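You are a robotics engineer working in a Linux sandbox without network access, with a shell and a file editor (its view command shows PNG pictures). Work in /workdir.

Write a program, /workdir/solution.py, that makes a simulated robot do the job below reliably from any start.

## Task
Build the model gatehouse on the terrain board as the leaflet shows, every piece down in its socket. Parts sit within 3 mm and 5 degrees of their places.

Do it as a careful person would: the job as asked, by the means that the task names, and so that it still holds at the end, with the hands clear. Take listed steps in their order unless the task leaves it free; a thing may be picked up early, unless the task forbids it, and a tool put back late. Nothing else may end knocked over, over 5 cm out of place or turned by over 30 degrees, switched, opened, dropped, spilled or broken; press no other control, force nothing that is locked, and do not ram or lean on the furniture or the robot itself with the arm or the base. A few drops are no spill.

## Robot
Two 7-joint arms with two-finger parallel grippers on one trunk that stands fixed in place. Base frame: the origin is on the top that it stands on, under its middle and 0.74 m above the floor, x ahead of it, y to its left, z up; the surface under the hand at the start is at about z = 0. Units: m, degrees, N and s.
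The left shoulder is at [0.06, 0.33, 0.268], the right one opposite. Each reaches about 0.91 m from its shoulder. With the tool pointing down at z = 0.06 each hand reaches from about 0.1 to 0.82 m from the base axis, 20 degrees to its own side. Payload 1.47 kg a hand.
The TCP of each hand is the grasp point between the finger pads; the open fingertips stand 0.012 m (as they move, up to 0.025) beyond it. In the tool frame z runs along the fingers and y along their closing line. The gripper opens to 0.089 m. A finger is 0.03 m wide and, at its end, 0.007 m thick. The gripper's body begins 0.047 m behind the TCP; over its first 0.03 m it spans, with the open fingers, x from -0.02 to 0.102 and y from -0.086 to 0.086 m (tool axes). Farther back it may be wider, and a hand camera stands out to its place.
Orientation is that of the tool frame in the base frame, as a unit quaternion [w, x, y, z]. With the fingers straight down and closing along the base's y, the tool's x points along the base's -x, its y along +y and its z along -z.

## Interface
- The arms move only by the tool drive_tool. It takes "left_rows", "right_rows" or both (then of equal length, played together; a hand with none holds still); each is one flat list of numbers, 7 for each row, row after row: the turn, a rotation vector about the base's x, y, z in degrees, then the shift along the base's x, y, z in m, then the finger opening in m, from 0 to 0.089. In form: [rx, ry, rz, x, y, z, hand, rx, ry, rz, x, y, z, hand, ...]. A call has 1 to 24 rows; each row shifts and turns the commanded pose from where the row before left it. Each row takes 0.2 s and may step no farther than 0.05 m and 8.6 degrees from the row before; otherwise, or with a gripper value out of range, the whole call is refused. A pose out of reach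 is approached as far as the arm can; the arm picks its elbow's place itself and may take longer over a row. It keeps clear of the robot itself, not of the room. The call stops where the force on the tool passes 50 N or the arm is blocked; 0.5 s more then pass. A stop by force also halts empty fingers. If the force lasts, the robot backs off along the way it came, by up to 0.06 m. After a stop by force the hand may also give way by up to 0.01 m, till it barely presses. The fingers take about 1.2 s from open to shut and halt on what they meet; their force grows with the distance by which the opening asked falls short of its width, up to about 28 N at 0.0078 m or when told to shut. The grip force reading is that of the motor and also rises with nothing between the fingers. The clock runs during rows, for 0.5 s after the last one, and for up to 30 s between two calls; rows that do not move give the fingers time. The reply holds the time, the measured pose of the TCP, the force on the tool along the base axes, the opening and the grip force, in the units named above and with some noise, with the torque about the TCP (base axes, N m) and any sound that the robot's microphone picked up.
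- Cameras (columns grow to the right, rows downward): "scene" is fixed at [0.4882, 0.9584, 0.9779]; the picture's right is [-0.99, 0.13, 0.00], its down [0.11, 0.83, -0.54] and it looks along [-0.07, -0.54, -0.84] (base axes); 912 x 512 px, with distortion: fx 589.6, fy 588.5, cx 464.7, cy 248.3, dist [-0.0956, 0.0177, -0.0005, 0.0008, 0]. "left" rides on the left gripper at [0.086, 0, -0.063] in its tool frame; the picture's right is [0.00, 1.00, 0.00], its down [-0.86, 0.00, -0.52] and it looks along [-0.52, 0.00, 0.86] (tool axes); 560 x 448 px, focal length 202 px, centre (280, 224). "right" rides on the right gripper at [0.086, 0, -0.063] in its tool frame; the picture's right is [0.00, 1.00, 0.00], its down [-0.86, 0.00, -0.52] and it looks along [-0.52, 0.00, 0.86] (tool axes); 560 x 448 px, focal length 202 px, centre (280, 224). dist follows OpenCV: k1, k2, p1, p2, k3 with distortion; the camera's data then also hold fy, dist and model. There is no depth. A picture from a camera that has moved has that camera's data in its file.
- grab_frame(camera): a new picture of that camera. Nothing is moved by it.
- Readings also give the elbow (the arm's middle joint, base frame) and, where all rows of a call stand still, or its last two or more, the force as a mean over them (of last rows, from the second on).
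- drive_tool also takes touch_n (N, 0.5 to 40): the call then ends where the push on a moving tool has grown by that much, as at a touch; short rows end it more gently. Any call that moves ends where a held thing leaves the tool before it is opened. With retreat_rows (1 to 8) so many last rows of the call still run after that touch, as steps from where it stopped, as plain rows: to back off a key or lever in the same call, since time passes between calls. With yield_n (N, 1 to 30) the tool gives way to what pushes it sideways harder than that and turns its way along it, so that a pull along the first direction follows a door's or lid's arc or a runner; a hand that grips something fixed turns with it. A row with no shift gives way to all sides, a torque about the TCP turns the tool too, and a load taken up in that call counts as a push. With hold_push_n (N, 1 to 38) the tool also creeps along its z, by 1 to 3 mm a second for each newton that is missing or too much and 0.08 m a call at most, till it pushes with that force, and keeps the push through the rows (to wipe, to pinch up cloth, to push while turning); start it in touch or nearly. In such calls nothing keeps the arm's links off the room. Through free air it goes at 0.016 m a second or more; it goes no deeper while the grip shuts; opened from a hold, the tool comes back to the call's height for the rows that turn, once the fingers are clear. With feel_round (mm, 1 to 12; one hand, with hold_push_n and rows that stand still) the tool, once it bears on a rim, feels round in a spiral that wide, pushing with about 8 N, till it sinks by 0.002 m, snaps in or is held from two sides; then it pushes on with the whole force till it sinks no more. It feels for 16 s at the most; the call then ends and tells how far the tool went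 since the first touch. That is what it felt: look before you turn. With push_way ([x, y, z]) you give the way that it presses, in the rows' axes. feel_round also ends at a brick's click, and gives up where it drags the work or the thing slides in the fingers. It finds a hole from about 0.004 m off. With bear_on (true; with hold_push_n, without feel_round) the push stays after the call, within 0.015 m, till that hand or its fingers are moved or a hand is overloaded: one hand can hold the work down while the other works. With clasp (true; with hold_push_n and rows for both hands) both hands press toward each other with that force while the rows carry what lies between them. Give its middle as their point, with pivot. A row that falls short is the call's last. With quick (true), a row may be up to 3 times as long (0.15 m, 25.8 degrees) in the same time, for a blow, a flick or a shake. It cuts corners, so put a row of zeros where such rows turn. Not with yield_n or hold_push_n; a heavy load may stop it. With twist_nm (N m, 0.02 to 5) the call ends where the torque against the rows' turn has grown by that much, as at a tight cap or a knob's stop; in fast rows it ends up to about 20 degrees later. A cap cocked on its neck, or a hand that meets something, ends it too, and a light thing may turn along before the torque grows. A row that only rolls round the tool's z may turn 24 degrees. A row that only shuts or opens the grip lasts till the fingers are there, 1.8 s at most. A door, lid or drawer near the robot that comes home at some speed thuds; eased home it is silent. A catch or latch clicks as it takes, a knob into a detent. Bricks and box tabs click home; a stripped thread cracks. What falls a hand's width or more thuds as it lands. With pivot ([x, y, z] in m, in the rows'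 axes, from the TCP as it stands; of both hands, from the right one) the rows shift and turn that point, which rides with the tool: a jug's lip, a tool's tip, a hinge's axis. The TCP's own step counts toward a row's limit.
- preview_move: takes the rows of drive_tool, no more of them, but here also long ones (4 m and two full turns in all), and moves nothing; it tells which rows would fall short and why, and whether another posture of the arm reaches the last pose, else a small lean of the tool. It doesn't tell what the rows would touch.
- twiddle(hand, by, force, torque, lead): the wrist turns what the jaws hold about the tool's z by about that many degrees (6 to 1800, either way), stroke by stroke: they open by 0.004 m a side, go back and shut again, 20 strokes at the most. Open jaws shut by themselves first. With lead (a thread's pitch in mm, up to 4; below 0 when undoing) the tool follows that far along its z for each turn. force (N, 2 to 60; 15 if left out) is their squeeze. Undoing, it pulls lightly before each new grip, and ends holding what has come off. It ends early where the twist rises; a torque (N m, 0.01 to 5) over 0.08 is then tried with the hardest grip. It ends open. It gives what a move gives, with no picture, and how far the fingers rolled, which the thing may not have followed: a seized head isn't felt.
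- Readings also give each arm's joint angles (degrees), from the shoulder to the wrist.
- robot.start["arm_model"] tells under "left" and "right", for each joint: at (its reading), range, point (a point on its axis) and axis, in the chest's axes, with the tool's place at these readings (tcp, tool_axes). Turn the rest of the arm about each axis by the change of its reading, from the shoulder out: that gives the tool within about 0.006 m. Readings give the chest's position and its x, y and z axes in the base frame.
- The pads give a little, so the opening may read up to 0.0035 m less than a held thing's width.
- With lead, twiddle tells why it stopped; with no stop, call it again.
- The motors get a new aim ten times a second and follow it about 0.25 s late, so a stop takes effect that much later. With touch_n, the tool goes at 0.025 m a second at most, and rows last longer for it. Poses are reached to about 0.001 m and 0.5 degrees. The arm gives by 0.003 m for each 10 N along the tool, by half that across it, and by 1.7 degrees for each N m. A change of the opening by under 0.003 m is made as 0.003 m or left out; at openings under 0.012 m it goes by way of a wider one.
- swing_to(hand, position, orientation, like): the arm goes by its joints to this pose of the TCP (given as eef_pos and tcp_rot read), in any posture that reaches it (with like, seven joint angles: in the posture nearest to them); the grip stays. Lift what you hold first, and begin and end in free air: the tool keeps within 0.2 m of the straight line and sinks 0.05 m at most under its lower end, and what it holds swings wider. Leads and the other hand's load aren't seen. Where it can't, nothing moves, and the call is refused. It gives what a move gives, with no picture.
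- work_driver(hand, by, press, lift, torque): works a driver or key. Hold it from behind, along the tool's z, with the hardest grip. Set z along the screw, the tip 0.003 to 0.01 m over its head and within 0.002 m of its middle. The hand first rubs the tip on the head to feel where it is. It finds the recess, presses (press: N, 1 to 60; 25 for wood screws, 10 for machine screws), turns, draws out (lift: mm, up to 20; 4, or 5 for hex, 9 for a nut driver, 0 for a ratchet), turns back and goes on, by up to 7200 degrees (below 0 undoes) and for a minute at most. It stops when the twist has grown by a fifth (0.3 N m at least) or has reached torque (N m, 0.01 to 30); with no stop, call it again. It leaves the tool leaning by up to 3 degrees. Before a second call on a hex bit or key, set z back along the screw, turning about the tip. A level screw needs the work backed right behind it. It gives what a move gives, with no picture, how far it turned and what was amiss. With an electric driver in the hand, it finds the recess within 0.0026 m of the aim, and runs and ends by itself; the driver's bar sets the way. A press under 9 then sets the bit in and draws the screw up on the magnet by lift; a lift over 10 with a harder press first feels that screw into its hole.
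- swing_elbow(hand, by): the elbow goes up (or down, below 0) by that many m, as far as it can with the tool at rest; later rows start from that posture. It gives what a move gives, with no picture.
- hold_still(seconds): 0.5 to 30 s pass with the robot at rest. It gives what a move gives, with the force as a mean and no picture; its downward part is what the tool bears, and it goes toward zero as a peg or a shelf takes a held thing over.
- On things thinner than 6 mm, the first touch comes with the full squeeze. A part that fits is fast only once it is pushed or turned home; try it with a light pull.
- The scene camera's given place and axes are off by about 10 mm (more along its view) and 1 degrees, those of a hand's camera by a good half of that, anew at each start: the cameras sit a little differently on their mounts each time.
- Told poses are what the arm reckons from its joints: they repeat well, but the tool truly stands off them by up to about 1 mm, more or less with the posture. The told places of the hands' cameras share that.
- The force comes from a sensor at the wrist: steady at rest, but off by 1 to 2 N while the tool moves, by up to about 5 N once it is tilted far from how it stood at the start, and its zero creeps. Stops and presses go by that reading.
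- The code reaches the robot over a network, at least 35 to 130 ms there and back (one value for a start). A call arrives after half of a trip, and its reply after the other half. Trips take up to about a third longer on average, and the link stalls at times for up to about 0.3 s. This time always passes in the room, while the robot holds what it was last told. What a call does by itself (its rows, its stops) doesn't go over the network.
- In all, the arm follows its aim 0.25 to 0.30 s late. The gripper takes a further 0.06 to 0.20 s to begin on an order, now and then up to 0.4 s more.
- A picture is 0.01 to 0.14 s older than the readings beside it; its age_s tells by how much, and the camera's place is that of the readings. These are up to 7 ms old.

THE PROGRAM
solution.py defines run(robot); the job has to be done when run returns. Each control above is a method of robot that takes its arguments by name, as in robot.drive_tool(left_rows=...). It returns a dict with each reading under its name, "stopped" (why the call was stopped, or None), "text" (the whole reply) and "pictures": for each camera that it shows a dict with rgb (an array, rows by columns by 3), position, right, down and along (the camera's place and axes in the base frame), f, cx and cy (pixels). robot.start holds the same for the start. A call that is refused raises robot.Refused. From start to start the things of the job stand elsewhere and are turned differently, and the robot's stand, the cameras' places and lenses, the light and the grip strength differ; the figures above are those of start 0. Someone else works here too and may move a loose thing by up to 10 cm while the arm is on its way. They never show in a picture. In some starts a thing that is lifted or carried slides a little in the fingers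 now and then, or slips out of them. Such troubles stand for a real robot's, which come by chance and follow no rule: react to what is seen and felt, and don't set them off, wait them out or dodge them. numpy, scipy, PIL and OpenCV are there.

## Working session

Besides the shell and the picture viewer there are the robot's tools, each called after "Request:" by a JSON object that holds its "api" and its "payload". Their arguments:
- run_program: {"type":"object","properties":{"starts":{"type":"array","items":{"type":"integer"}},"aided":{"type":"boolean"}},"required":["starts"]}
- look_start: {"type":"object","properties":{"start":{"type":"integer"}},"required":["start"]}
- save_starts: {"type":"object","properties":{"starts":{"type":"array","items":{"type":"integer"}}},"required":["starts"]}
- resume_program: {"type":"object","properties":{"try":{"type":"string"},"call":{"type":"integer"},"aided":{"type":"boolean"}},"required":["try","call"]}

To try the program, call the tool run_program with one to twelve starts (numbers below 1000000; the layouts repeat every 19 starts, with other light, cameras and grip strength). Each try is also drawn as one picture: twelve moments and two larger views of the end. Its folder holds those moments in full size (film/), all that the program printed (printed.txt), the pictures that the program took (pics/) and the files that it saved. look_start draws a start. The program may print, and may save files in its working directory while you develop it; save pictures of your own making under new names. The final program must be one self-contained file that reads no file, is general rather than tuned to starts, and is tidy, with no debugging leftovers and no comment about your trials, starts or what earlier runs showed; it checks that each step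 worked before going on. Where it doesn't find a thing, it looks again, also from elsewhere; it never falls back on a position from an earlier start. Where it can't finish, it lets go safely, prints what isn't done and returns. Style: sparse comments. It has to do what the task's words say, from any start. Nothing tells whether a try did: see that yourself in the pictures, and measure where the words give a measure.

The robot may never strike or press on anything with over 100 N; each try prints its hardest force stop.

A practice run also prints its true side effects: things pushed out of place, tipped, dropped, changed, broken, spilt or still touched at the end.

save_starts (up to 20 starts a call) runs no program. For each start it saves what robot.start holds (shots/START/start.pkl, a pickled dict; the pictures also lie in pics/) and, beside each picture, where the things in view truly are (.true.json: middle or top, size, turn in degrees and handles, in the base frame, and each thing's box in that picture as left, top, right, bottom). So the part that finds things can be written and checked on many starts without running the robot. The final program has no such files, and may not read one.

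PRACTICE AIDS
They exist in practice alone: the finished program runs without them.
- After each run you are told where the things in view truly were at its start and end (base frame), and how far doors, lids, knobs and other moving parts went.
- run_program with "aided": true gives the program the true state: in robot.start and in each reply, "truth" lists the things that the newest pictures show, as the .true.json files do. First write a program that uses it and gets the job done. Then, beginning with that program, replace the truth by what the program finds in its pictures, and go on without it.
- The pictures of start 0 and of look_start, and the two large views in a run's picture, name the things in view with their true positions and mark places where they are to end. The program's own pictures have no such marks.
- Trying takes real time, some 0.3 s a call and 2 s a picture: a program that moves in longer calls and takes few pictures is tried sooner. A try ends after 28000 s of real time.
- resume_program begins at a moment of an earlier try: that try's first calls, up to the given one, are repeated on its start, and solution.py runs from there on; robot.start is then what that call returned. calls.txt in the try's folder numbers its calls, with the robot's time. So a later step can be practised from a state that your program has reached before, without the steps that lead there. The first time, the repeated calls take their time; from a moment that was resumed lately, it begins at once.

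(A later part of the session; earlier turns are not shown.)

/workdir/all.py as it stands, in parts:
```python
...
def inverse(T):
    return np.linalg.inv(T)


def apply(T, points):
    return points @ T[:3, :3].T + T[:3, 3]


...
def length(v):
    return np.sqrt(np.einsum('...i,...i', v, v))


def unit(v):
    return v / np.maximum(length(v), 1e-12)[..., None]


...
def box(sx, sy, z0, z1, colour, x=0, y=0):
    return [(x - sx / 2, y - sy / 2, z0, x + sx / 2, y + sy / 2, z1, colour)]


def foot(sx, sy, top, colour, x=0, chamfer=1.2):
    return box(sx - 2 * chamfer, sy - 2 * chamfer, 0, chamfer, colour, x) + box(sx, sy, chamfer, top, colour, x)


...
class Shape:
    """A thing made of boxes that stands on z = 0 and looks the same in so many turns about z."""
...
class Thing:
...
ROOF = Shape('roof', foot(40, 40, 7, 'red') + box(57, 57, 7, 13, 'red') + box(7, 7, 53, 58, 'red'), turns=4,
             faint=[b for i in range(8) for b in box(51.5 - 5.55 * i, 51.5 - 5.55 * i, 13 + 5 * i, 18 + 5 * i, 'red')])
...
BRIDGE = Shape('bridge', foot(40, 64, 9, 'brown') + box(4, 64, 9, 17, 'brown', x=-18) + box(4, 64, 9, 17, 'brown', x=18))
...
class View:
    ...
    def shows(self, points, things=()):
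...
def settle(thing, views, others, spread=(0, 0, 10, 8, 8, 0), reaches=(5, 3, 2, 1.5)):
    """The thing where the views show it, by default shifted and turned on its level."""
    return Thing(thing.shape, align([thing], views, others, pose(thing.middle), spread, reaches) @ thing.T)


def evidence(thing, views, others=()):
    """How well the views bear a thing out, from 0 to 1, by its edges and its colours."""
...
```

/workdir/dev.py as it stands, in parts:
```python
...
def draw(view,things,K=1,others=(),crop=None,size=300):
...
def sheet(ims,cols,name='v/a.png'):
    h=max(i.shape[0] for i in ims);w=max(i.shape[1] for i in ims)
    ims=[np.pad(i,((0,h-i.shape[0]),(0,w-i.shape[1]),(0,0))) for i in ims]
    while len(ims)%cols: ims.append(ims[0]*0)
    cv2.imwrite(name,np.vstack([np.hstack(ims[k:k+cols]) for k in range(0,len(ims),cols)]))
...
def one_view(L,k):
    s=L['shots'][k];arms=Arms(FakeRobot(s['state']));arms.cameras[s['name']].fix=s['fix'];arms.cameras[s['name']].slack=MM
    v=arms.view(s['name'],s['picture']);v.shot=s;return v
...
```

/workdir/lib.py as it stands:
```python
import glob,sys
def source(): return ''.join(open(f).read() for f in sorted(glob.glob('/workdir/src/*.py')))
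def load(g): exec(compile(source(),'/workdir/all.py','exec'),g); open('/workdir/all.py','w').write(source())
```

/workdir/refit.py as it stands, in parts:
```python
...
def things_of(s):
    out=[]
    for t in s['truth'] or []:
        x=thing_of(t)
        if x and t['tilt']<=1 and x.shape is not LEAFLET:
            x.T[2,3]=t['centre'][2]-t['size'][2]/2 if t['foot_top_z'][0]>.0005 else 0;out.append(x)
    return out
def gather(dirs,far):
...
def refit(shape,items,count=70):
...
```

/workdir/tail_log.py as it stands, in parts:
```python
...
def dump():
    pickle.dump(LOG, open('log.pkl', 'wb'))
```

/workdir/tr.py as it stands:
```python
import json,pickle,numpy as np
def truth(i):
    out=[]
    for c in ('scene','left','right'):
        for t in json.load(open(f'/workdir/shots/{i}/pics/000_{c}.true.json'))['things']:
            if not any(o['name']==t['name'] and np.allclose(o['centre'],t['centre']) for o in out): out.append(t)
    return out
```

```bash
cd /workdir && cat src/h_build.py tail_dbg.py build.py n.sh edit.py
```

```text
# ---------------------------------------------------------------- building

HOVER = 0.005
NUDGES = np.array([(0, 0), (0, 0), (0, 0), (1.2, 0), (-1.2, 0), (0, 1), (0, -1), (2.4, 0), (-2.4, 0)]) * MM
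PATIENCE = 15


def host_of(n):
    """The step whose piece has the socket for piece n; None for the board."""
    return max((k for k in range(n) if np.allclose(STEPS[k].place[:2, 3], STEPS[n].place[:2, 3])), default=None)


class Builder:
    def __init__(self, robot):
        self.arms = Arms(robot)
        self.table = Table(self.arms)
        self.move, self.goal, self.checked = None, None, True

    def due(self):
        return [n for n in range(len(STEPS)) if n not in self.table.placed]

    def seat(self, n):
        """Where piece n belongs, given how the piece that bears it sits."""
        host = host_of(n)
        if host is None:
            return self.table.board.T @ STEPS[n].place
        return self.table.placed[host].T @ inverse(STEPS[host].place) @ STEPS[n].place

    def plan(self, n, pieces):
        """A move that brings one of the pieces to its socket, or else on its way there."""
        table, seat = self.table, Thing(STEPS[n].shape, self.seat(n))
        ends = [(Station(table, piece, [piece], LEEWAY), piece.shape is seat.shape and Station(table, seat, [piece], RELEASE))
                for piece in pieces]
        if moves := list(filter(None, (socket and best_move(source, socket) for source, socket in ends))):
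            return min(moves, key=lambda move: move.cost), True
        for move in filter(None, itertools.starmap(detour, ends)):
            return move, False
        raise Trouble(f'there is no way to take the {pieces[0].shape.name}')

    def approach(self, *goals, step=0.02, touch=5):
        if self.arms.drive(self.move.hand, *goals, step=step, touch_n=touch):
            raise Trouble('the hand met something')

    def withdraw(self):
        arms, hand, room = self.arms, self.move.hand, self.table.room()
        if arms.loaded_gripper(hand).at(arms.tool(hand)).gap(room) < MARGIN - 0.003:
            away = backed(arms.tool(hand), 0 if arms.held[hand] else self.move.source.grasps.depths[self.move.take])
            arms.drive(hand, away, raised(away, rise(arms.loaded_gripper(hand).at(away), room)))

    def take(self):
        arms, table, (_, hand, source, k, _, leave) = self.arms, self.table, self.move
        piece, (grasp, width, depth, *_) = source.piece, (a[k] for a in source.grasps)
        self.goal = source.tools[k]
        arms.grip(hand, source.openings[k])
        table.go(hand, source.reach(hand, k).empty)
        table.check_round(piece, table.picture(hand))
        self.approach(backed(piece.T @ grasp, depth + 0.01))
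        table.check_round(piece, table.picture(hand))
        table.lose(piece)
        self.approach(backed(piece.T @ grasp, depth), piece.T @ grasp, step=0.004, touch=4)
        arms.grip(hand, 0)
        if abs(arms.opening(hand) - width) > 0.002:
            arms.grip(hand, source.openings[k])
            raise Trouble(f'the fingers did not close on the {piece.shape.name} as they should')
        table.lost.remove(piece)
        miss = inverse(arms.tool(hand)) @ piece.T @ grasp
        miss = pose(miss[:3, 3] * [1, 0, 1], rot(1, turn_between(np.eye(4), miss)[1]))
        arms.held[hand], arms.grasped = Thing(piece.shape, miss @ inverse(source.grasps.tools[leave])), width
        self.withdraw()

    def see_held(self, view):
        """Where the view shows the held piece. It can have slid down, or turned, between the pads."""
        held, tool = self.arms.held[self.move.hand], view.tool
        sideways = unit(np.cross(tool[:3, 1], UP))
        pads = pose(apply(tool, 0.01 * UP), np.column_stack([sideways, tool[:3, 1], np.cross(sideways, tool[:3, 1])]))
        kept = tool @ held.T
        pitched = pads @ pose(R=rot(1, np.arange(-24, 25, 3) * DEG)) @ inverse(pads) @ kept
        fits = [Thing(held.shape, kept)]
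        for starts, aside in (([kept], 0), (pitched, 0), (pitched, np.arange(-12, 13, 1.5))):
            slides = grid(aside * MM, np.arange(-30, 10) * MM).reshape(-1, 3) @ pads[:3, [0, 2, 1]].T
            fits.append(Thing(held.shape, search(held.shape, starts, slides, [view])[0][1]))
        for fit, (pitch, aside) in zip(fits, ((0.6, 0.2), (0.6, 0.1), (2, 0.1), (2, 1))):
            fit.T = align([fit], [view], (), pads, (0.3, pitch, 0.5, aside, 1, 1.5), (3, 2, 1.5)) @ fit.T
        best = np.argmax([merit(fit, [view], ()) - doubt for fit, doubt in zip(fits, (0, 0.04, 0.13, 0.2))])
        if best:
            held.T = inverse(tool) @ fits[best].T
        return fits[best]

    def aim(self, n):
        """The tool's pose with the held piece in its socket, as a picture from here has it."""
        table, view = self.table, self.table.picture(self.move.hand)
        held = self.see_held(view)
        rim = raised(self.seat(n), STEPS[n].depth)[:3, 3]
        seat = table.see_model(view, rim, [held])
        if host := table.placed.get(host_of(n)):
            seen = Thing(host.shape, seat @ host.T)
            seat = align([seen], [view], table.things([host]) + [held], pose(rim), (0, 0, 1, 1, 1, 0.5), (3, 2, 1.5)) @ seat
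        seat = raised(level(raised(seat @ self.seat(n), STEPS[n].depth)), -STEPS[n].depth)
        return seat @ inverse(held.T) @ view.tool

    def hover(self, goal, height):
        """Brings the tool over a goal at which it has room, and down to a height above it."""
        arms, hand = self.arms, self.move.hand
        if gripper(arms.opening(hand)).at(goal).gap(self.table.room(unseen_height=0)) < 0.5 * MM:
            raise Trouble(f'the {arms.held[hand].shape.name} sits badly in the fingers')
        tool, above = arms.tool(hand), raised(goal, height)
        if (above - tool)[2, 3] > 0:
            arms.drive(hand, raised(tool, (above - tool)[2, 3]))
        elif arms.drive(hand, raised(above, (tool - above)[2, 3]), above, touch_n=4):
            arms.drive(hand, raised(arms.tool(hand), 0.01))

    def insert(self, n):
        arms, hand, depth = self.arms, self.move.hand, STEPS[n].depth
        seated = self.aim(n)
        for along, across in NUDGES:
            for _ in range(3):
                self.hover(seated, depth + HOVER)
                seated = self.aim(n)
                if np.less(apart(arms.tool(hand), raised(seated, depth + HOVER)), (3 * MM, 3 * DEG)).all():
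                    break
            goal = pose(along * np.cross(seated[:3, 1], UP) + across * seated[:3, 1]) @ seated
            above = raised(goal, max((arms.tool(hand) - goal)[2, 3] - 2 * MM, depth + 2 * MM))
            touched = arms.drive(hand, above, raised(goal, -2 * MM), step=0.0015, touch_n=3)
            seated = self.aim(n)
            short = (arms.tool(hand) - seated)[2, 3]
            if short < 0.0035:
                return
            if touched and abs(short - depth) < 0.007:
                self.take_rim_height(short - depth)
                seated = raised(seated, short - depth)
        raise Trouble(f'the {STEPS[n].shape.name} does not go into its socket')

    def take_rim_height(self, lower):
        """A piece that meets the rim early hangs lower, and so farther along the camera's ray, than it seemed."""
        held, tool = self.arms.held[self.move.hand], self.arms.tool(self.move.hand)
        ray = (held.T[:3, 3] - CAMERA) * [1, 0, 1]
        held.T = pose(ray * lower / max(-tool[2, :3] @ ray, 0.5 * length(ray))) @ held.T

    def release(self):
        arms, hand = self.arms, self.move.hand
        arms.held[hand] = None
        arms.grip(hand, min(arms.opening(hand) + RELEASE, WIDE_OPEN))
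        self.withdraw()

    def place(self, n):
        table, (_, hand, _, _, socket, k) = self.table, self.move
        self.goal = socket.tools[k]
        table.go(hand, socket.reach(hand, k).laden)
        self.insert(n)
        table.placed[n] = Thing(STEPS[n].shape, self.seat(n))
        self.release()
        self.checked = n in self.seated([n], table.picture(hand)) and bool(self.due())

    def set_down(self, station, k):
        arms, table, hand = self.arms, self.table, self.move.hand
        piece = Thing(station.piece.shape, station.tools[k] @ inverse(station.grasps.tools[self.move.leave]))
        self.goal = station.tools[k]
        table.go(hand, station.reach(hand, k).laden)
        goal = piece.T @ inverse(self.see_held(table.picture(hand)).T) @ arms.tool(hand)
        self.hover(goal, 0.025)
        goal = piece.T @ inverse(self.see_held(table.picture(hand)).T) @ arms.tool(hand)
        arms.drive(hand, raised(goal, 0.012), raised(goal, -0.008), step=0.002, touch_n=3)
        table.loose.append(piece)
        self.release()
        table.check_round(piece, table.picture(hand))

    def put_aside(self):
        _, hand, source, take, _, leave = self.move
        count = len(source.tools)
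        alike = np.arange(leave, leave + count, count // len(source.piece.shape.turns)) % count
        options = ((station, k) for station in free_stations(self.table, source.piece) for k in alike
                   if station.costs[k] < 2 + station.slant[k] and station.reach(hand, k))
        self.set_down(*next(options, (source, take)))

    def seated(self, steps, view):
        """Those of the steps whose pieces the view shows down in their sockets."""
        table, found = self.table, []
        rest = table.see_model(view, table.placed[steps[-1]].middle)
        for n in steps:
            piece = table.placed[n]
            others = table.things([piece])
            fits = [settle(Thing(piece.shape, raised(rest @ piece.T, height)), [view], others, (0, 0, 1.2, 0.7, 0.7, 0), (3, 2, 1.5))
                    for height in (0, 0.007)]
            down, up = (merit(fit, [view], others) for fit in fits)
            if down > max(0.35, up - 0.03):
                found.append(n)
                piece.T = level(inverse(rest) @ fits[0].T) if len(steps) == 1 else piece.T
        return found

    def inspect(self):
        """Looks the model over; what is no longer in its place counts as lost."""
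        table, earlier = self.table, []
        doubted = sorted(table.placed)
        for attempt in range(6):
            point = table.placed[doubted[0]].middle if doubted and attempt > 1 else table.board.middle + 0.04 * UP
            if (doubted or not earlier) and (view := table.look(point, 0.27, earlier=earlier)):
                earlier.append(view)
                table.see_model(view, point)
                doubted = sorted(set(doubted) - set(doubted and self.seated(doubted, view)))
        table.lost += [table.placed.pop(n) for n in doubted]
        self.checked = True

    def fetch(self, n):
        table, shape = self.table, STEPS[n].shape
        pieces = [thing for thing in table.loose if thing.shape is shape] or [table.seek(Thing(shape, self.seat(n)))]
        for piece in pieces:
            if np.less(piece.off(self.seat(n)), (2.5 * MM, 4 * DEG)).all():
                table.loose.remove(piece)
                table.placed[n], self.checked = Thing(shape, self.seat(n)), False
                return
        on_board = [thing for thing in table.loose if thing.bounds.gap(table.board.bounds.at(pose(0.01 * UP))) < 0
                    or outside(apply(inverse(table.board.T), thing.middle)[:2], BOARD.size[:2] / 2) < 0]
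        self.move, straight = self.plan(n, on_board or pieces)
        self.take()
        if straight:
            self.place(n)
        else:
            self.set_down(self.move.target, self.move.leave)

    def get_clear(self):
        arms, hand = self.arms, self.table.active
        if self.move and hand == self.move.hand:
            self.withdraw()
            if arms.held[hand]:
                self.put_aside()
            if arms.asked[hand] == 0:
                arms.grip(hand, arms.grasped)
        self.move = self.goal = None

    def build(self):
        table, tries = self.table, Counter()
        table.survey()
        while self.due() or not self.checked:
            tries[len(table.placed)] += 1
            if tries[len(table.placed)] > PATIENCE:
                raise Trouble('too many attempts came to nothing')
            try:
                self.get_clear()
                while table.lost:
                    table.seek(table.lost.pop(0))
                if not self.checked:
                    self.inspect()
                if self.due() and not table.lost:
                    self.fetch(self.due()[0])
            except Trouble as trouble:
                print(f'Trouble: {trouble}.')
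                self.checked = False
                if isinstance(trouble, Dropped):
                    table.lost.append(trouble.piece)
                elif self.goal is not None:
                    table.bad_tools.append(self.goal)

# ---- development harness
import pickle, time, traceback
LOG = {'shots': [], 'notes': []}
LINES = []
def note(*a):
    LINES.append(' '.join(str(x) for x in a))
def mm(v): return np.round(np.asarray(v) * 1000, 1).tolist()
def dg(v): return np.round(np.degrees(v), 1).tolist()
_view, _call, _drive = Arms.view, Arms.call, Arms.drive
BUILDER = [None]
def snapshot():
    b = BUILDER[0]
    if not b: return None
    t = b.table
    return dict(board=t.board and t.board.T, leaflet=t.leaflet and t.leaflet.T, loose=[(x.shape.name, x.T) for x in t.loose], placed={k: x.T for k, x in t.placed.items()})
def _logged_view(self, name, picture=None):
    truth = self.state.get('truth')
    if picture is None:
        reply = self.robot.grab_frame(camera=name); picture = reply['pictures'][name]; truth = reply.get('truth')
    view = _view(self, name, picture)
    view.number = len(LOG['shots'])
    note('  picture', view.number, name)
    LOG['shots'].append(dict(name=name, picture=picture, truth=truth, fix=self.cameras[name].fix.copy(), world=snapshot(),
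                             held={h: t and (t.shape.name, t.T) for h, t in self.held.items()},
                             state={k: v for k, v in self.state.items() if k not in ('pictures', 'arm_model', 'truth')}))
    return view
Arms.view = _logged_view
CALLS = [0]
def _logged_call(self, control, **a):
    CALLS[0] += 1
    try:
        return _call(self, control, **a)
    except Trouble as e:
        note('  !call', control, e, *([a['hand'], 'from', np.degrees(self.joints(a['hand'])).round().tolist(), 'to', (np.array(a['like']) * JOINT_SIGN[a['hand']]).round().tolist(), 'other', np.degrees(self.joints(OTHER[a['hand']])).round().tolist()] if control == 'swing_to' else [])); raise
    finally:
        if control == 'swing_to' and self.state['stopped']: note('  swing stopped', self.state['stopped'])
Arms.call = _logged_call
def _logged_drive(self, hand, *a, **k):
    before = self.tool(hand); goal = a[-1]
    stopped = _drive(self, hand, *a, **k)
    T = self.tool(hand)
    note('  drive', mm(goal[:3, 3] - before[:3, 3]), 'miss', mm(T[:3, 3] - goal[:3, 3]), dg(turn_between(goal, T)), 'F', self.force(hand).round(1).tolist(), 'w', mm(self.opening(hand)), 'TOUCH' if 'as much as was asked' in stopped else stopped[:70])
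    return stopped
Arms.drive = _logged_drive
def spy(cls, name, tell):
    old = getattr(cls, name)
    def new(self, *a, **k):
        try:
            out = old(self, *a, **k)
        except Exception as e:
            note('!', name, type(e).__name__, e); raise
        try:
            text = tell(self, out, *a)
        except Exception as e:
            text = f'{name} spy {e!r}'
        if text: note(text)
        return out
    setattr(cls, name, new)
def _plan(b, out, n, pieces):
    m = out[0]; g = m.source.grasps.tools[m.take]
    return f'STEP {n} {STEPS[n].shape.name} t={b.arms.state["time_s"]:.0f} {m.hand} cost {m.cost:.1f} at {m.source.piece.middle.round(2).tolist()} grasp {mm(g[:3,3])} z {g[:3,2].round(2).tolist()} final {out[1]}'
spy(Builder, 'plan', _plan)
_see_held = Builder.see_held
def _logged_held(b, view):
    hand = b.move.hand
    before = b.arms.held[hand].T.copy(); fit = _see_held(b, view); LOG['shots'][view.number]['held_fit'] = fit.T; D = inverse(view.tool) @ fit.T @ inverse(before)
    tr = [t for t in LOG['shots'][view.number]['truth'] or [] if length(np.array(t['centre']) - fit.middle) < .03]
    note('  held', 'kept' if np.allclose(before, b.arms.held[hand].T) else 'SLID', mm(D[:3, 3]), dg(turn_between(np.eye(4), D)), 'ev', np.round(evidence(fit, [view]), 2).tolist(),
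         *(['true-fit', mm((np.array(tr[0]['centre']) - fit.middle) @ view.tool[:3, :3]), 'zspan', mm(np.ptp(tr[0]['foot_top_z']) - fit.shape.size[2])] if tr else []))
    return fit
Builder.see_held = _logged_held
_sees = Table.sees
def _logged_sees(t, thing, view, *a):
    before = thing.T.copy(); ok = _sees(t, thing, view, *a)
    worth = merit(thing, [view], t.things([thing]))
    if not ok or worth < .5 or not a or a[0] > .3: note('  sees', thing.shape.name, ok, mm(thing.T[:3, 3] - before[:3, 3]), dg(turn_between(before, thing.T)[2]), round(worth, 2))
    return ok
Table.sees = _logged_sees
_see_model = Table.see_model
def _logged_model(t, view, point, others=()):
    before = t.board.T.copy(); rest = _see_model(t, view, point, others); D = t.board.T @ inverse(before)
    note('  model moved', mm(apply(D, point) - point), dg(turn_between(np.eye(4), D)[2]), 'rest', mm(apply(rest, point) - point), dg(turn_between(np.eye(4), rest)), 'ev', round(evidence(Thing(BOARD, rest @ t.board.T), [view], t.things([t.board]) + list(others))[0], 2))
    return rest
Table.see_model = _logged_model
spy(Builder, 'seated', lambda b, out, steps, view: f'  seated {out} of {steps} merits {[round(float(merit(b.table.placed[n], [view], b.table.things([b.table.placed[n]]))), 2) for n in steps]}')
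spy(Builder, 'take_rim_height', lambda b, out, lower: f'  RIM lower {mm(lower)}')
for name in ('take', 'place', 'set_down', 'put_aside', 'inspect'):
    spy(Builder, name, lambda b, out, *a, name=name: f'  done {name}' if name not in ('take', 'place') else None)
spy(Table, 'take_stock', lambda t, out: f'stock {len(t.loose)} unknown {[(s.frames[0,0,:2,3].round(2).tolist(), (s.halves[0,:2]*2).round(2).tolist()) for s in t.unknown]}')
spy(Table, 'seek', lambda t, out, *a: f'  FOUND {out.shape.name} {out.middle.round(3).tolist()} up {out.T[2,:3].round(2).tolist()}')
spy(Table, 'study', lambda t, out, guess, views: f'  study {guess.middle.round(3).tolist()} -> {out and (out.middle.round(3).tolist(), round(float(merit(out, best_views(views, out.middle, t.things(), 3), t.things())), 2))}')
def finish(b, t0):
    t = b.table
    LOG.update(board=t.board and t.board.T, leaflet=t.leaflet and t.leaflet.T, fix={k: c.fix for k, c in b.arms.cameras.items()}, top=t.top, half=t.half_sides, rests=t.rests, world=snapshot())
    print('rim hits', sum('RIM' in l for l in LINES), 'slides', sum('SLID' in l for l in LINES), 'placed', len(t.placed), 'views', len(LOG['shots']), 'calls', CALLS[0], 'time', b.arms.state['time_s'], 'real', round(time.time() - t0), 'cpu', round(time.process_time()))
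    pickle.dump(LOG, open('log.pkl', 'wb')); open('notes.txt', 'w').write('\n'.join(LINES) + '\n')
def run(robot):
    t0 = time.time()
    b = BUILDER[0] = Builder(robot)
    try:
        b.build(); b.table.make_way()
    except Exception:
        print(traceback.format_exc()[-600:])
    finish(b, t0)
import sys,lib
s=lib.source()
for f in sys.argv[1:]: s+=open(f).read()
open('/workdir/solution.py','w').write(s.rstrip()+'\n')
compile(s,'x','exec');print(len(s.splitlines()),'lines')
#!/bin/bash
# short notes: n.sh run from to
sed -n "/^STEP $2 /,/^STEP $3 /p" runs/$1/notes.txt | grep -v -e "model moved" -e "drive.*[0-9] $" | sed -e 's/ F \[.*\] w/ w/' -e 's/curtain //' | awk '/picture/{p=$2;next}{print (p?"#" p:"") $0;p=""}' | cut -c1-${4:-150}
def sub(p,a,b):
    p='/workdir/'+p;s=open(p).read(); assert s.count(a)==1,(p,a,s.count(a)); open(p,'w').write(s.replace(a,b))
def between(p,a,b,new):
    p='/workdir/'+p;s=open(p).read(); i=s.index(a); j=s.index(b,i+1) if b else len(s); open(p,'w').write(s[:i]+new+s[j:])
```

```bash
cd /workdir && cat dev.py t23.py t26.py refit.py; ls; ls runs | tail -30
```

```text
import lib;lib.load(globals())
import pickle,time,json
from tr import truth
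NAMES={'grey tower storey':GREY,'beige tower storey':BEIGE,'battlement':BATTLEMENT,'yellow banner':BANNER,'red roof':ROOF,'gate arch':ARCH,'portcullis':PORTCULLIS,'curtain wall':WALL,'wooden bridge':BRIDGE,'treasure chest':CHEST,'slotted block':BLOCK,'terrain board':BOARD,'gatehouse leaflet':LEAFLET}
def thing_of(t):
    s=NAMES.get(t['name'])
    if s is None: return None
    T=pose(t['centre'][:2]+[t['foot_top_z'][0]],rot(2,t['yaw']*DEG))
    return Thing(s,T@LEAFLET_LEAN if s is LEAFLET else T)
def robot_solid(d,cam,pad=0.0):
    out=[MAST]
    for h in HANDS:
        F=link_frames(h,np.radians(d[h+'_joint angles'])*JOINT_SIGN[h]);w=np.array(d[h+'_grip_width'])
        g=(PALM+fingers(w) if h==cam else gripper(w)).at(F[-1]);g.pads=g.pads+pad
        out+=[STANDS[h],g]+link_solids(h,F)
    return Solid.join(out)
def start_views(i):
    d=pickle.load(open(f'shots/{i}/start.pkl','rb'))
    return [View(d['pictures'][c],Camera(),robot_solid(d,c,.005)) for c in ('scene','left','right')]
def draw(view,things,K=1,others=(),crop=None,size=300):
    im=np.clip(view.rgb,0,255)[...,::-1].copy();im[~view.free]=im[~view.free]*.5+[60,0,60];im=(255*(im/255.)**.8).astype(np.uint8)
    o=np.zeros(2);sz=(int(im.shape[1]*K),int(im.shape[0]*K))
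    if crop is not None:
        uv=view.project(apply(crop.T,crop.shape.corners));m=(uv.min(0)+uv.max(0))/2;r=(uv.max(0)-uv.min(0)).max()/2*1.25+6;K=size/2/r;o=size/2-K*m;sz=(size,size)
    im=cv2.warpAffine(im,np.array([[K,0,o[0]],[0,K,o[1]]],float),sz,flags=cv2.INTER_CUBIC)
    for t in things:
        p,_=visible_edges(view,t,[x for x in (*things,*others) if x is not t])
        for u in view.project(p)*K+o: cv2.circle(im,tuple(u.round().astype(int).tolist()),1 if K>2.5 else 0,(0,255,0) if t.shape is not BOARD else (0,0,255),-1)
    return im
def sheet(ims,cols,name='v/a.png'):
    h=max(i.shape[0] for i in ims);w=max(i.shape[1] for i in ims)
    ims=[np.pad(i,((0,h-i.shape[0]),(0,w-i.shape[1]),(0,0))) for i in ims]
    while len(ims)%cols: ims.append(ims[0]*0)
    cv2.imwrite(name,np.vstack([np.hstack(ims[k:k+cols]) for k in range(0,len(ims),cols)]))
class FakeRobot:
    class Refused(Exception): pass
    def __init__(s,start): s.start=start
def load_log(d,fix=True):
    L=pickle.load(open(d+'/log.pkl','rb'));arms=Arms(FakeRobot(L['shots'][0]['state']))
    if fix and 'fix' in L:
        for k,f in [(k,L['fix'][k]) for k in HANDS]: arms.cameras[k].fix=f;arms.cameras[k].slack=MM
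    V=[]
    for s in L['shots']:
        arms.state=s['state'];v=arms.view(s['name'],s['picture']);v.name=s['name'];v.shot=s;V.append(v)
    return L,arms,V
def log_truth(L,shots=None):
    out=[]
    for s in shots or L['shots']:
        for t in s['truth'] or []:
            if not any(o['name']==t['name'] and np.allclose(o['centre'],t['centre'],atol=.002) for o in out): out.append(t)
    return out
def table_from(d):
    L,arms,V=load_log(d);arms.robot.start=dict(L['shots'][0]['state'],pictures={s['name']:s['picture'] for s in L['shots'][:2]})
    t=Table(arms);t.views=V;t.board=Thing(BOARD,L['board']);t.leaflet=Thing(LEAFLET,L['leaflet']);t.rests=L['rests'];t.unseen_height=LOOSE_HEIGHT;t.find_walls(.005)
    return L,arms,t
def truth_table(i):
    d=pickle.load(open(f'shots/{i}/start.pkl','rb'));arms=Arms(FakeRobot(d));t=Table(arms)
    import glob;logs=sorted(glob.glob(f'runs/00[78]_start{i}/log.pkl'))
    T=[x for x in map(thing_of,log_truth(pickle.load(open(logs[-1],'rb'))) if logs else truth(i)) if x]
    t.board=[x for x in T if x.shape is BOARD][0];lf=[x for x in T if x.shape is LEAFLET]
    t.leaflet=lf[0] if lf else Thing(LEAFLET,t.board.T@pose((0,.36,0))@LEAFLET_LEAN)
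    t.loose=[x for x in T if x.shape not in (BOARD,LEAFLET)]
    global find_top
    old=find_top;find_top=lambda *a:(t.board.T@pose((0,.06,0)),np.array([.75,.45]));t.find_walls(.005);find_top=old
    t.unseen_height=LOOSE_HEIGHT;t.choose_rests()
    for h in HANDS: d[h+'_joint angles']=np.degrees(t.rests[h])*JOINT_SIGN[h]
    return t
SHAPES={s.name:s for s in NAMES.values()}
def world_of(shot):
    w=shot['world'];return Thing(BOARD,w['board']),[Thing(SHAPES[n],T) for n,T in w['loose']],{k:Thing(STEPS[k].shape,T) for k,T in w['placed'].items()}
def tool_of(shot):
    a=Arms(FakeRobot(shot['state']));return a.tool(shot['name'])
def held_of(shot):
    h=shot['held'][shot['name']];return h and Thing(SHAPES[h[0]],tool_of(shot)@h[1])
def one_view(L,k):
    s=L['shots'][k];arms=Arms(FakeRobot(s['state']));arms.cameras[s['name']].fix=s['fix'];arms.cameras[s['name']].slack=MM
    v=arms.view(s['name'],s['picture']);v.shot=s;return v
def builder_at(L,k):
    s=L['shots'][k];arms=Arms(FakeRobot(dict(L['shots'][0]['state'],pictures={x['name']:x['picture'] for x in L['shots'][:2]})))
    b=Builder(arms.robot);t=b.table;a=b.arms;a.state=s['state']
    for h in HANDS: a.cameras[h].fix=L['fix'][h];a.cameras[h].slack=MM
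    t.board,t.loose,t.placed=world_of(s);t.leaflet=Thing(LEAFLET,L['leaflet']);t.rests=L['rests'];t.unseen_height=LOOSE_HEIGHT;t.active=s['name']
    global find_top
    old=find_top;find_top=lambda *a:(L['top'],L['half']);t.find_walls(.005);find_top=old
    for h in HANDS: a.held[h]=s['held'][h] and Thing(SHAPES[s['held'][h][0]],s['held'][h][1].copy())
    return b
from dev import *
import sys
L=pickle.load(open(sys.argv[1]+'/log.pkl','rb'))
ims=[]
for k in map(int,sys.argv[2:]):
    v=one_view(L,k);s=L['shots'][k];b,loose,placed=world_of(s)
    h=Thing(held_of(s).shape,s['held_fit']) if 'held_fit' in s else None
    T=[x for x in [h,*placed.values(),*loose] if x]
    c=h or min(T,key=lambda t:length(t.middle-apply(v.tool,0.06*UP)))
    ims.append(draw(v,T,crop=c,size=320))
sheet(ims,4)
from dev import *
import sys
L=pickle.load(open(sys.argv[1]+'/log.pkl','rb'))
for k in map(int,sys.argv[2:]):
    b=builder_at(L,k);s=L['shots'][k];b.move=Move(0,s['name'],0,0,0,0);v=one_view(L,k)
    before=b.arms.held[s['name']].T.copy();t0=time.time();fit=b.see_held(v);D=inverse(v.tool)@fit.T@inverse(before)
    tr=[t for t in s['truth'] or [] if length(np.array(t['centre'])-fit.middle)<.03]
    print(k,(D[:3,3]*1000).round(1),np.degrees(turn_between(np.eye(4),D)).round(1),round(merit(fit,[v],()),2),tr and (((np.array(tr[0]['centre'])-fit.middle)@v.tool[:3,:3]*1000).round(1),tr[0]['foot_top_z']),round(time.time()-t0,1))
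from dev import *
import sys,glob,collections
def things_of(s):
    out=[]
    for t in s['truth'] or []:
        x=thing_of(t)
        if x and t['tilt']<=1 and x.shape is not LEAFLET:
            x.T[2,3]=t['centre'][2]-t['size'][2]/2 if t['foot_top_z'][0]>.0005 else 0;out.append(x)
    return out
def gather(dirs,far):
    D=collections.defaultdict(list)
    for d in dirs:
        L=pickle.load(open(d+'/log.pkl','rb'))
        for k,s in enumerate(L['shots']):
            s['fix']=L['fix'][s['name']];T=things_of(s);eye=np.array(s['picture']['position'])
            near=[x for x in T if length(x.middle-eye)<far]
            if not near: continue
            v=one_view(L,k)
            for x in near:
                oth=[o for o in T if o is not x]
                if v.shows(apply(x.T,x.shape.inner),oth).mean()>.3: D[x.shape].append((v,x,oth))
    return D
def refit(shape,items,count=70):
    items=sorted(items,key=lambda i:length(i[0].T[:3,3]-i[1].middle))[:count];keys={};blocks=[]
    for v,x,oth in items:
        f=settle(x,[v],oth,(0,0,.7,.7,.7,.5),(3,2,1.5));p,t=visible_edges(v,f,oth)
        if len(p)<20: continue
        uv=v.project(p);n=v.normals(p,t);o,c=v.nearest_edges(uv,n,2.5);loc=apply(inverse(f.T),p);ax=np.abs(t@f.T[:3,:3]).argmax(1)
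        pull=np.stack([((v.project(p+a*1e-5)-uv)*n).sum(1)*1e5*MM for a in f.T[:3,:3].T],1)
        A=np.zeros((len(p),80))
        for i in range(len(p)):
            for a in range(3):
                if a!=ax[i]:
                    val=loc[i,a]*1000;sym=a==0 or (a==1 and shape is not BOARD)
                    key=('xyz'[0 if a==1 and len(shape.turns)==4 else a],round(abs(val) if sym else val,1))
                    A[i,keys.setdefault(key,len(keys))]+=pull[i,a]*(np.sign(val) if sym else 1)
        Jp=np.column_stack([pull*[.7,.7,.5],(loc[:,0]*pull[:,1]-loc[:,1]*pull[:,0])*1000*.7*DEG]);p0=np.r_[(f.T[:3,3]-x.T[:3,3])@f.T[:3,:3]*1000/[.7,.7,.5],0]
        blocks.append([A,Jp,o,c*c/(c*c+.03**2),p0,np.zeros(4)])
    y=np.zeros(80)
    for tol in (2,1.2,.8,.6,.5,.5):
        H=np.eye(80)/2**2;g=np.zeros(80);S=[]
        for b in blocks:
            A,Jp,o,tr,p0,p=b;w=tr/(1+((o-A@y-Jp@p)/tol)**2)**2/tol**2/16
            Hp=np.linalg.inv((Jp.T*w)@Jp+np.eye(4));B=(A.T*w)@Jp;gp=(Jp.T*w)@o-p0
            H+=(A.T*w)@A-B@Hp@B.T;g+=(A.T*w)@o-B@Hp@gp;S.append((Hp,B,gp))
        y=np.linalg.solve(H,g)
        for b,(Hp,B,gp) in zip(blocks,S): b[5]=Hp@(gp-B.T@y)
    sd=np.sqrt(np.diag(np.linalg.inv(H)))
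    print(shape.name,len(blocks),'d',np.round([length(i[0].T[:3,3]-i[1].middle) for i in (items[0],items[-1])],2),' '.join(f'{k[0]}{k[1]:g}:{y[i]:+.1f}'+('?' if sd[i]>.25 else '') for k,i in sorted(keys.items()) if sd[i]<.7))
if __name__=='__main__':
    D=gather(sys.argv[2:],float(sys.argv[1]))
    for s in D: refit(s,D[s])
all.py
ba.py
base.py
build.py
cal8.pkl
caps.txt
cu.py
cu2.py
cu3.py
dev.py
dims.py
dims2.py
e1.py
e2.py
edit.py
ex.py
hull.py
kin.py
leaf.py
leaf2.py
lib.py
n.sh
o1.txt
o2.txt
old
ortho0.py
ov.py
pics
refit.py
runs
shots
solution.py
src
src_bak_2234
start0
t1.py
t10.py
t11.py
t12.py
t13.py
t14.py
t15.py
t16.py
t17.py
t18.py
t19.py
t2.py
t20.py
t21.py
t22.py
t23.py
t24.py
t25.py
t26.py
t3.py
t4.py
t5.py
t6.py
t7.py
t8.py
t9.py
tail_arm.py
tail_dbg.py
tail_log.py
tail_self.py
tail_survey.py
tr.py
v
vis0.py
votes.pkl
002_start8
003_start16
004_start8
005_start8
006_start11
006_start8
007_start11
007_start7
007_start8
008_start0
008_start1
008_start10
008_start11
008_start2
008_start3
008_start4
008_start5
008_start7
008_start9
009_start4
010_start4
011_start4
012_start1
012_start6
013_start6
014_start1
014_start4
014_start6
```

```bash
cd /workdir && export OMP_NUM_THREADS=1 && cp -r src src_bak_0011 && time python3 refit.py 0.22 runs/014_start4 runs/014_start6 runs/014_start1 runs/012_start6 2>&1 | cut -c1-600; python3 - <<'E'
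import pickle
L=pickle.load(open('/workdir/runs/014_start6/log.pkl','rb'))
seen={}
for s in L['shots'][::-1]:
    for t in s['truth'] or []:
        k=(t['name'],tuple(round(c,2) for c in t['centre']))
        if k not in seen and s is L['shots'][-1]: seen[k]=t
for t in seen.values(): print({k:v for k,v in t.items() if k not in('box',)})
E
```

```text
board 70 d [0.13 0.21] x17.6:+0.1 x18:-0.3 x20.6:+0.0 x22.4:+0.1 x37.6:-0.0 x47.4:+0.0 x50:+0.2 x59.4:-0.1 x76.6:-0.1 x88.6:-0.0 x125:-0.1 x127:+0.0 y-107:+0.2 y-105:+0.3 y-94.6:+0.2 y-80:-0.1 y-46:+0.0 y-30.6:-0.1 y-29.4:+0.1 y-18.6:-0.0 y-1.4:-0.1 y0:-0.3 y10.6:-0.0 y20.4:-0.1 y53.4:-0.1 y76.6:+0.2 y95.6:-0.1 y96.5:+0.5 y105:-0.2 y107:-0.3 z0:+0.5? z14:-0.2? z22:-0.0 z22.1:+0.1
beige storey 70 d [0.07 0.15] x6.7:-0.1 x6.8:-0.2 x13.2:+0.2 x13.3:+0.2 x20.6:+0.1 x26:+0.1 x26.1:+0.6 x26.2:+0.7 z7:-0.3 z17.5:-0.1 z33:+0.4 z47:-0.4
chest 70 d [0.1  0.17] x1.2:-0.1 x1.3:-0.1 x9.7:+0.1 x9.8:+0.1 x12.2:-0.2 x12.3:-0.1 x16.2:-0.2 x17:-0.1 y10:+0.2 y10.1:+0.5 y10.2:+0.4 y11:+0.0 y11.1:+0.2 y11.2:+0.2 z2:-1.0? z9:-1.1? z22:+0.5 z27.3:-0.4 z27.6:+0.5
grey storey 70 d [0.14 0.2 ] x1.5:-0.1 x20:-0.2? x20.6:-0.0 x26:+0.1 x26.1:+0.4 x26.2:+0.4 z1.2:-0.0? z7:+0.4 z18:+0.1? z41:+1.0 z57:+0.1
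roof 70 d [0.07 0.2 ] x3.5:+0.1 x28.5:+0.2 z7:+0.6 z13:+1.0 z58:-0.3
bridge 70 d [0.12 0.21] x16:+0.1 x20:-0.1 y32:-0.0 z1.2:-0.2 z9:-0.7 z17:-0.2
curtain wall 70 d [0.11 0.16] x8:+0.1 y5:+0.0 y16:+0.0 y26:+0.1 y37:+0.1 z1.2:-0.2 z46:+0.2 z54:-0.1
gate arch 70 d [0.07 0.16] x16.2:-0.3 x20.6:-0.1 x39:-0.2 y2.6:-0.1 y11:+0.2 z7:+0.4? z47:+0.4 z69:+0.2
portcullis 70 d [0.06 0.16] x1.5:-0.2 x7.7:+0.2 x7.8:+0.1 x10.7:-0.1 x10.8:-0.1 x17:-0.2 x20:-0.2 y2:-0.0 z0:+0.0? z4:+0.7? z7:+0.2? z15:+1.0? z18:+0.3 z26:+1.3 z29:+0.6 z37:+1.4 z40:+0.6 z48:+1.5 z51:+0.7 z59:+1.6 z62:+0.6 z66:+0.9 z80:-0.1
slotted block 21 d [0.15 0.22] x21:-0.3 x30:-0.1 y2.5:-0.0 y20:-0.1 z0:+0.4? z24:-0.1?
banner 70 d [0.09 0.19] x1.7:-0.1 x1.8:-0.1 x3.7:+0.2 x3.8:+0.2 x7:+0.0 x13:-0.2 x14.7:+0.1 x14.8:+0.1 y1.7:-0.3 y1.8:-0.3 y2.5:-0.1 y2.6:+0.1 y2.7:+0.1 y7:+0.0 z1.2:+0.2? z14:+0.0 z38:+0.2 z70:+0.2 z73:-0.4 z78:-0.1
battlement 70 d [0.11 0.2 ] x6:+0.3 x7.6:+0.0 x16.5:+0.1 x23.5:+0.0 x28.5:-0.2 z7:-0.1 z20:-0.3 z29:-0.5
{'name': 'grey tower storey', 'centre': [0.305, -0.017, 0.044], 'size': [0.052, 0.052, 0.057], 'yaw': 90.0, 'tilt': 0, 'foot_top_z': [0.015, 0.072]}
{'name': 'grey tower storey', 'centre': [0.305, 0.118, 0.044], 'size': [0.052, 0.052, 0.057], 'yaw': 180.0, 'tilt': 0, 'foot_top_z': [0.015, 0.072]}
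{'name': 'beige tower storey', 'centre': [0.305, 0.118, 0.089], 'size': [0.052, 0.052, 0.047], 'yaw': -90.0, 'tilt': 0, 'foot_top_z': [0.065, 0.112]}
{'name': 'beige tower storey', 'centre': [0.306, -0.016, 0.129], 'size': [0.052, 0.052, 0.047], 'yaw': 0.0, 'tilt': 0, 'foot_top_z': [0.105, 0.152]}
{'name': 'beige tower storey', 'centre': [0.305, -0.017, 0.089], 'size': [0.052, 0.052, 0.047], 'yaw': -90.0, 'tilt': 0, 'foot_top_z': [0.065, 0.112]}
{'name': 'battlement', 'centre': [0.305, 0.117, 0.12], 'size': [0.057, 0.057, 0.029], 'yaw': 0.0, 'tilt': 0, 'foot_top_z': [0.105, 0.134]}
{'name': 'yellow banner', 'centre': [0.305, 0.118, 0.153], 'size': [0.03, 0.014, 0.078], 'yaw': -90.0, 'tilt': 0, 'foot_top_z': [0.114, 0.192]}
{'name': 'red roof', 'centre': [0.305, -0.016, 0.174], 'size': [0.057, 0.057, 0.058], 'yaw': 0.0, 'tilt': 0, 'foot_top_z': [0.145, 0.203]}
{'name': 'gate arch', 'centre': [0.306, 0.049, 0.05], 'size': [0.078, 0.022, 0.069], 'yaw': -90.0, 'tilt': 0, 'foot_top_z': [0.015, 0.084]}
{'name': 'portcullis', 'centre': [0.306, 0.049, 0.062], 'size': [0.04, 0.004, 0.08], 'yaw': -90.0, 'tilt': 0, 'foot_top_z': [0.022, 0.102]}
{'name': 'curtain wall', 'centre': [0.373, 0.118, 0.041], 'size': [0.016, 0.074, 0.054], 'yaw': 89.0, 'tilt': 0, 'foot_top_z': [0.014, 0.068]}
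{'name': 'curtain wall', 'centre': [0.373, -0.018, 0.041], 'size': [0.016, 0.074, 0.054], 'yaw': 90.0, 'tilt': 0, 'foot_top_z': [0.014, 0.068]}
{'name': 'wooden bridge', 'centre': [0.253, 0.05, 0.027], 'size': [0.04, 0.064, 0.017], 'yaw': -90.0, 'tilt': 0, 'foot_top_z': [0.018, 0.035]}
{'name': 'treasure chest', 'centre': [0.38, 0.05, 0.028], 'size': [0.034, 0.022, 0.028], 'yaw': 90.0, 'tilt': 0, 'foot_top_z': [0.014, 0.042]}
{'name': 'terrain board', 'centre': [0.315, 0.05, 0.011], 'size': [0.254, 0.214, 0.022], 'yaw': -90.0, 'tilt': 0, 'foot_top_z': [0.0, 0.022]}
{'name': 'slotted block', 'centre': [0.208, 0.301, 0.012], 'size': [0.06, 0.04, 0.024], 'yaw': -56.0, 'tilt': 0, 'foot_top_z': [0.0, 0.024]}
real	0m23.949s
user	0m20.397s
sys	0m3.316s
```

```bash
cd /workdir && export OMP_NUM_THREADS=1 && cat > t27.py <<'E'
from dev import *
import sys
from refit import things_of
name=sys.argv[1];items=[]
for d in sys.argv[2:]:
    L=pickle.load(open(d+'/log.pkl','rb'))
    for k,s in enumerate(L['shots']):
        s['fix']=L['fix'][s['name']];T=things_of(s);eye=np.array(s['picture']['position'])
        for x in T:
            if x.shape.name==name and length(x.middle-eye)<.2: items.append((length(x.middle-eye),d,k,L,x,T))
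items.sort(key=lambda i:i[0]);ims=[];used=[]
for dist,d,k,L,x,T in items:
    e=unit(apply(inverse(x.T),np.array(L['shots'][k]['picture']['position'])));e=np.abs(e)
    if any(length(e-u)<.2 for u in used): continue
    v=one_view(L,k);oth=[o for o in T if o is not x]
    if v.shows(apply(x.T,x.shape.inner),oth).mean()<.4: continue
    used.append(e);f=settle(x,[v],oth,(0,0,.7,.7,.7,.5),(3,2,1.5));print(d,k,round(dist,3))
    ims+=[draw(v,[],crop=f,size=330),draw(v,[f],others=oth,crop=f,size=330)]
    if len(ims)>=8: break
sheet(ims,4)
E
python3 t27.py roof runs/014_start4 runs/014_start6 runs/012_start6; cp v/a.png v/b.png; python3 t27.py bridge runs/014_start4 runs/014_start6 runs/012_start6
```

```text
runs/014_start6 254 0.077
runs/014_start4 221 0.097
runs/014_start4 194 0.123
runs/014_start4 210 0.137
runs/014_start4 218 0.113
runs/014_start6 192 0.142
runs/014_start6 91 0.156
runs/012_start6 80 0.162
```

View /workdir/v/b.png

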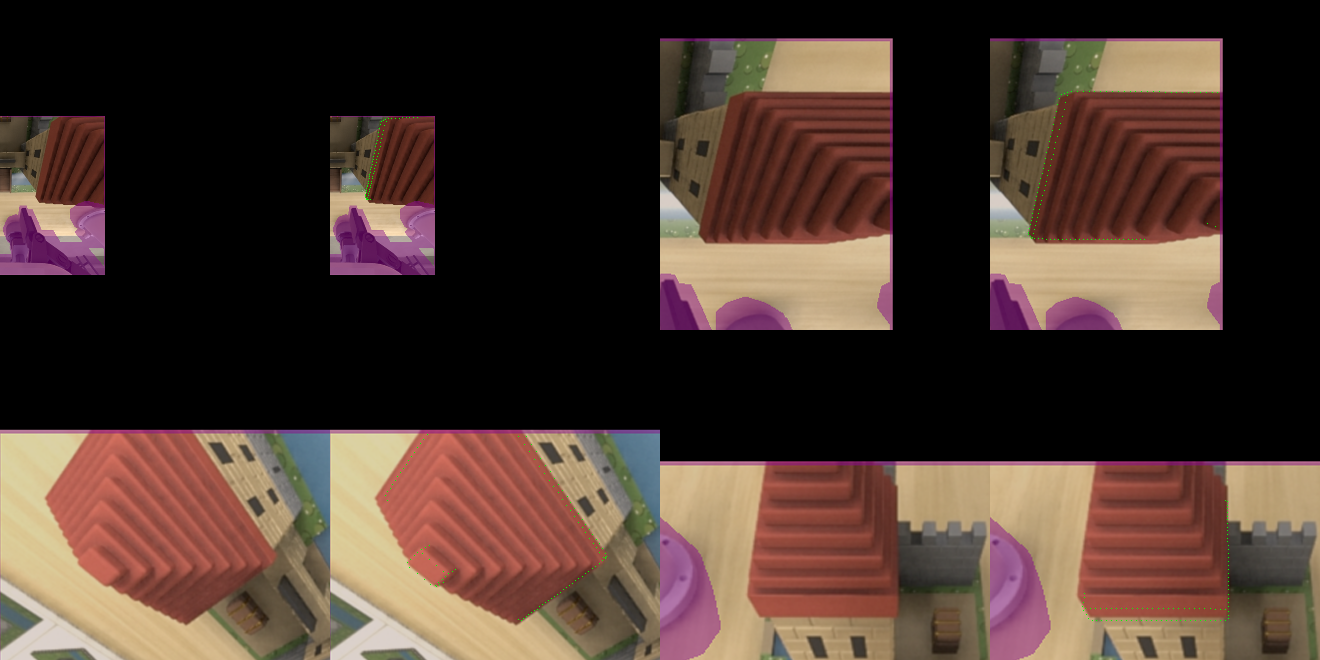

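View /workdir/v/a.png

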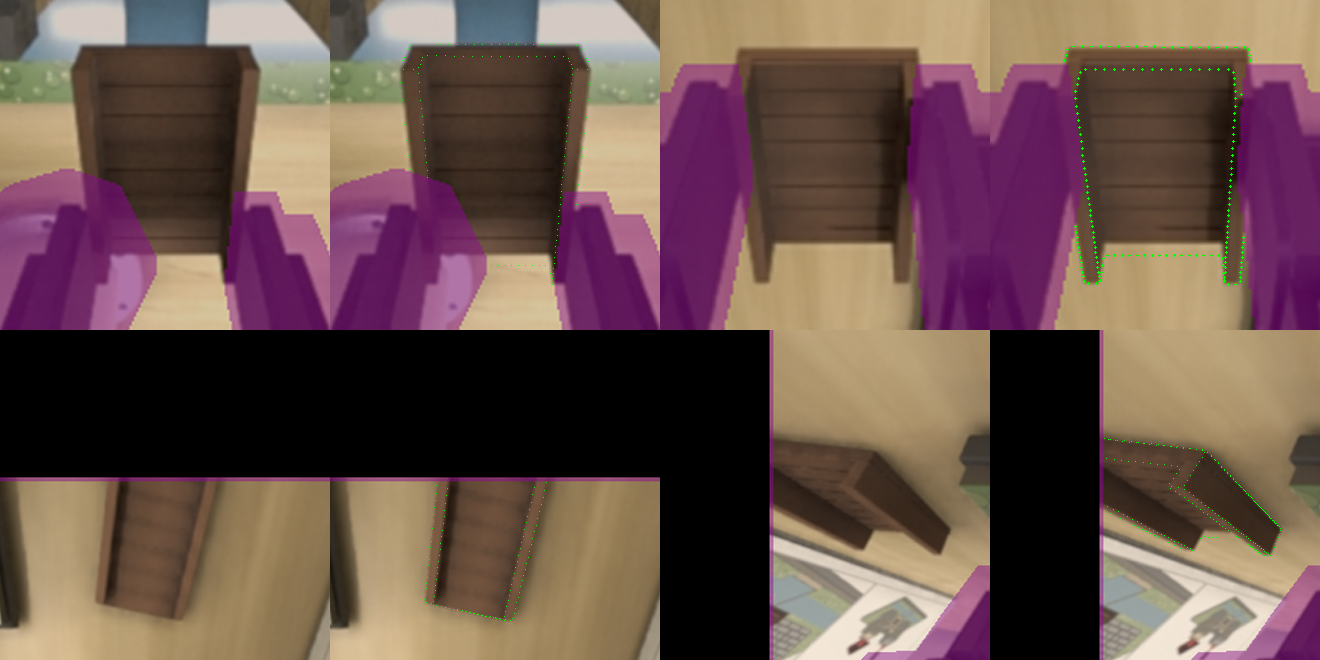

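```bash
cd /workdir && export OMP_NUM_THREADS=1 && cat > t28.py <<'E'
from dev import *
import refit
D=refit.gather(['runs/014_start4','runs/014_start6','runs/012_start6','runs/011_start4'],.2)
def score(shape,items):
    return np.mean([evidence(Thing(shape,x.T),[v],oth)[0] for v,x,oth in items])
B=sorted(D[BRIDGE],key=lambda i:length(i[0].T[:3,3]-i[1].middle))[:30]
B=[(v,settle(x,[v],o,(0,0,.7,.7,.7,.5),(3,2,1.5)),o) for v,x,o in B]
for d in (3,4,5,6,7,9):
    s=Shape('bridge', foot(40, 64, d, 'brown') + box(4, 64, d, 17, 'brown', x=-18) + box(4, 64, d, 17, 'brown', x=18));print(d,round(score(s,B),3))
R=sorted(D[ROOF],key=lambda i:length(i[0].T[:3,3]-i[1].middle))[:40]
R=[(v,settle(x,[v],o,(0,0,.7,.7,.7,.5),(3,2,1.5)),o) for v,x,o in R]
res=[]
for n in (7,8,9,10):
  for top in (7,8,10):
    h=51/n
    s=Shape('roof', foot(40, 40, 7, 'red') + [b for i in range(n) for b in box(*[57-(57-top)*i/(n-1)]*2,7+h*i,7+h*(i+1),'red')],turns=4)
    print(n,top,round(score(s,R),3))
pickle.dump([(x.T,) for v,x,o in R],open('/tmp/r.pkl','wb'))
for n in (8,9):
  h=51/n
  s=Shape('roof', foot(40, 40, 7, 'red') + [b for i in range(n) for b in box(*[57-(57-7)*i/(n-1)]*2,7+h*i,7+h*(i+1),'red')],turns=4)
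  refit.refit(s,[(v,Thing(s,x.T),o) for v,x,o in D[ROOF]])
s=Shape('bridge', foot(40, 64, 5, 'brown') + box(4, 64, 5, 17, 'brown', x=-18) + box(4, 64, 5, 17, 'brown', x=18))
refit.refit(s,[(v,Thing(s,x.T),o) for v,x,o in D[BRIDGE]])
E
python3 t28.py
```

```text
3 0.766
4 0.756
5 0.804
6 0.823
7 0.786
9 0.757
7 7 0.56
7 8 0.558
7 10 0.571
8 7 0.572
8 8 0.548
8 10 0.523
9 7 0.565
9 8 0.585
9 10 0.556
10 7 0.517
10 8 0.534
10 10 0.55
roof 66 d [0.07 0.2 ] x3.5:+0.2 x7.1:-0.0 x10.6:-0.1 x14.2:-0.3 x17.8:+0.1 x21.4:+0.1 x24.9:+0.0 x28.5:-0.0 z7:+0.0 z13.4:+1.8 z19.7:+0.6 z19.8:+0.7 z26.1:+0.4 z32.5:-0.5 z38.9:+0.3 z45.2:+0.1 z45.3:+0.0 z51.6:+0.4 z58:-0.3
roof 66 d [0.07 0.2 ] x3.5:+0.2 x6.6:+0.2 x9.7:+0.2 x9.8:+0.2 x12.9:+0.4 x16:+0.3 x19.1:+0.1 x22.2:+0.0 x22.3:+0.1 x25.4:+0.2 x28.5:+0.3 z7:+0.9 z12.7:+1.3 z18.3:+0.1 z24:-0.3 z29.7:-0.0 z35.3:+1.1 z41:+0.8 z46.7:+0.4 z52.3:+0.4 z58:-0.2
bridge 61 d [0.12 0.21] x16:+0.1 x20:-0.1 y32:+0.1 z1.2:-0.2 z5:+0.0 z17:-0.3
```

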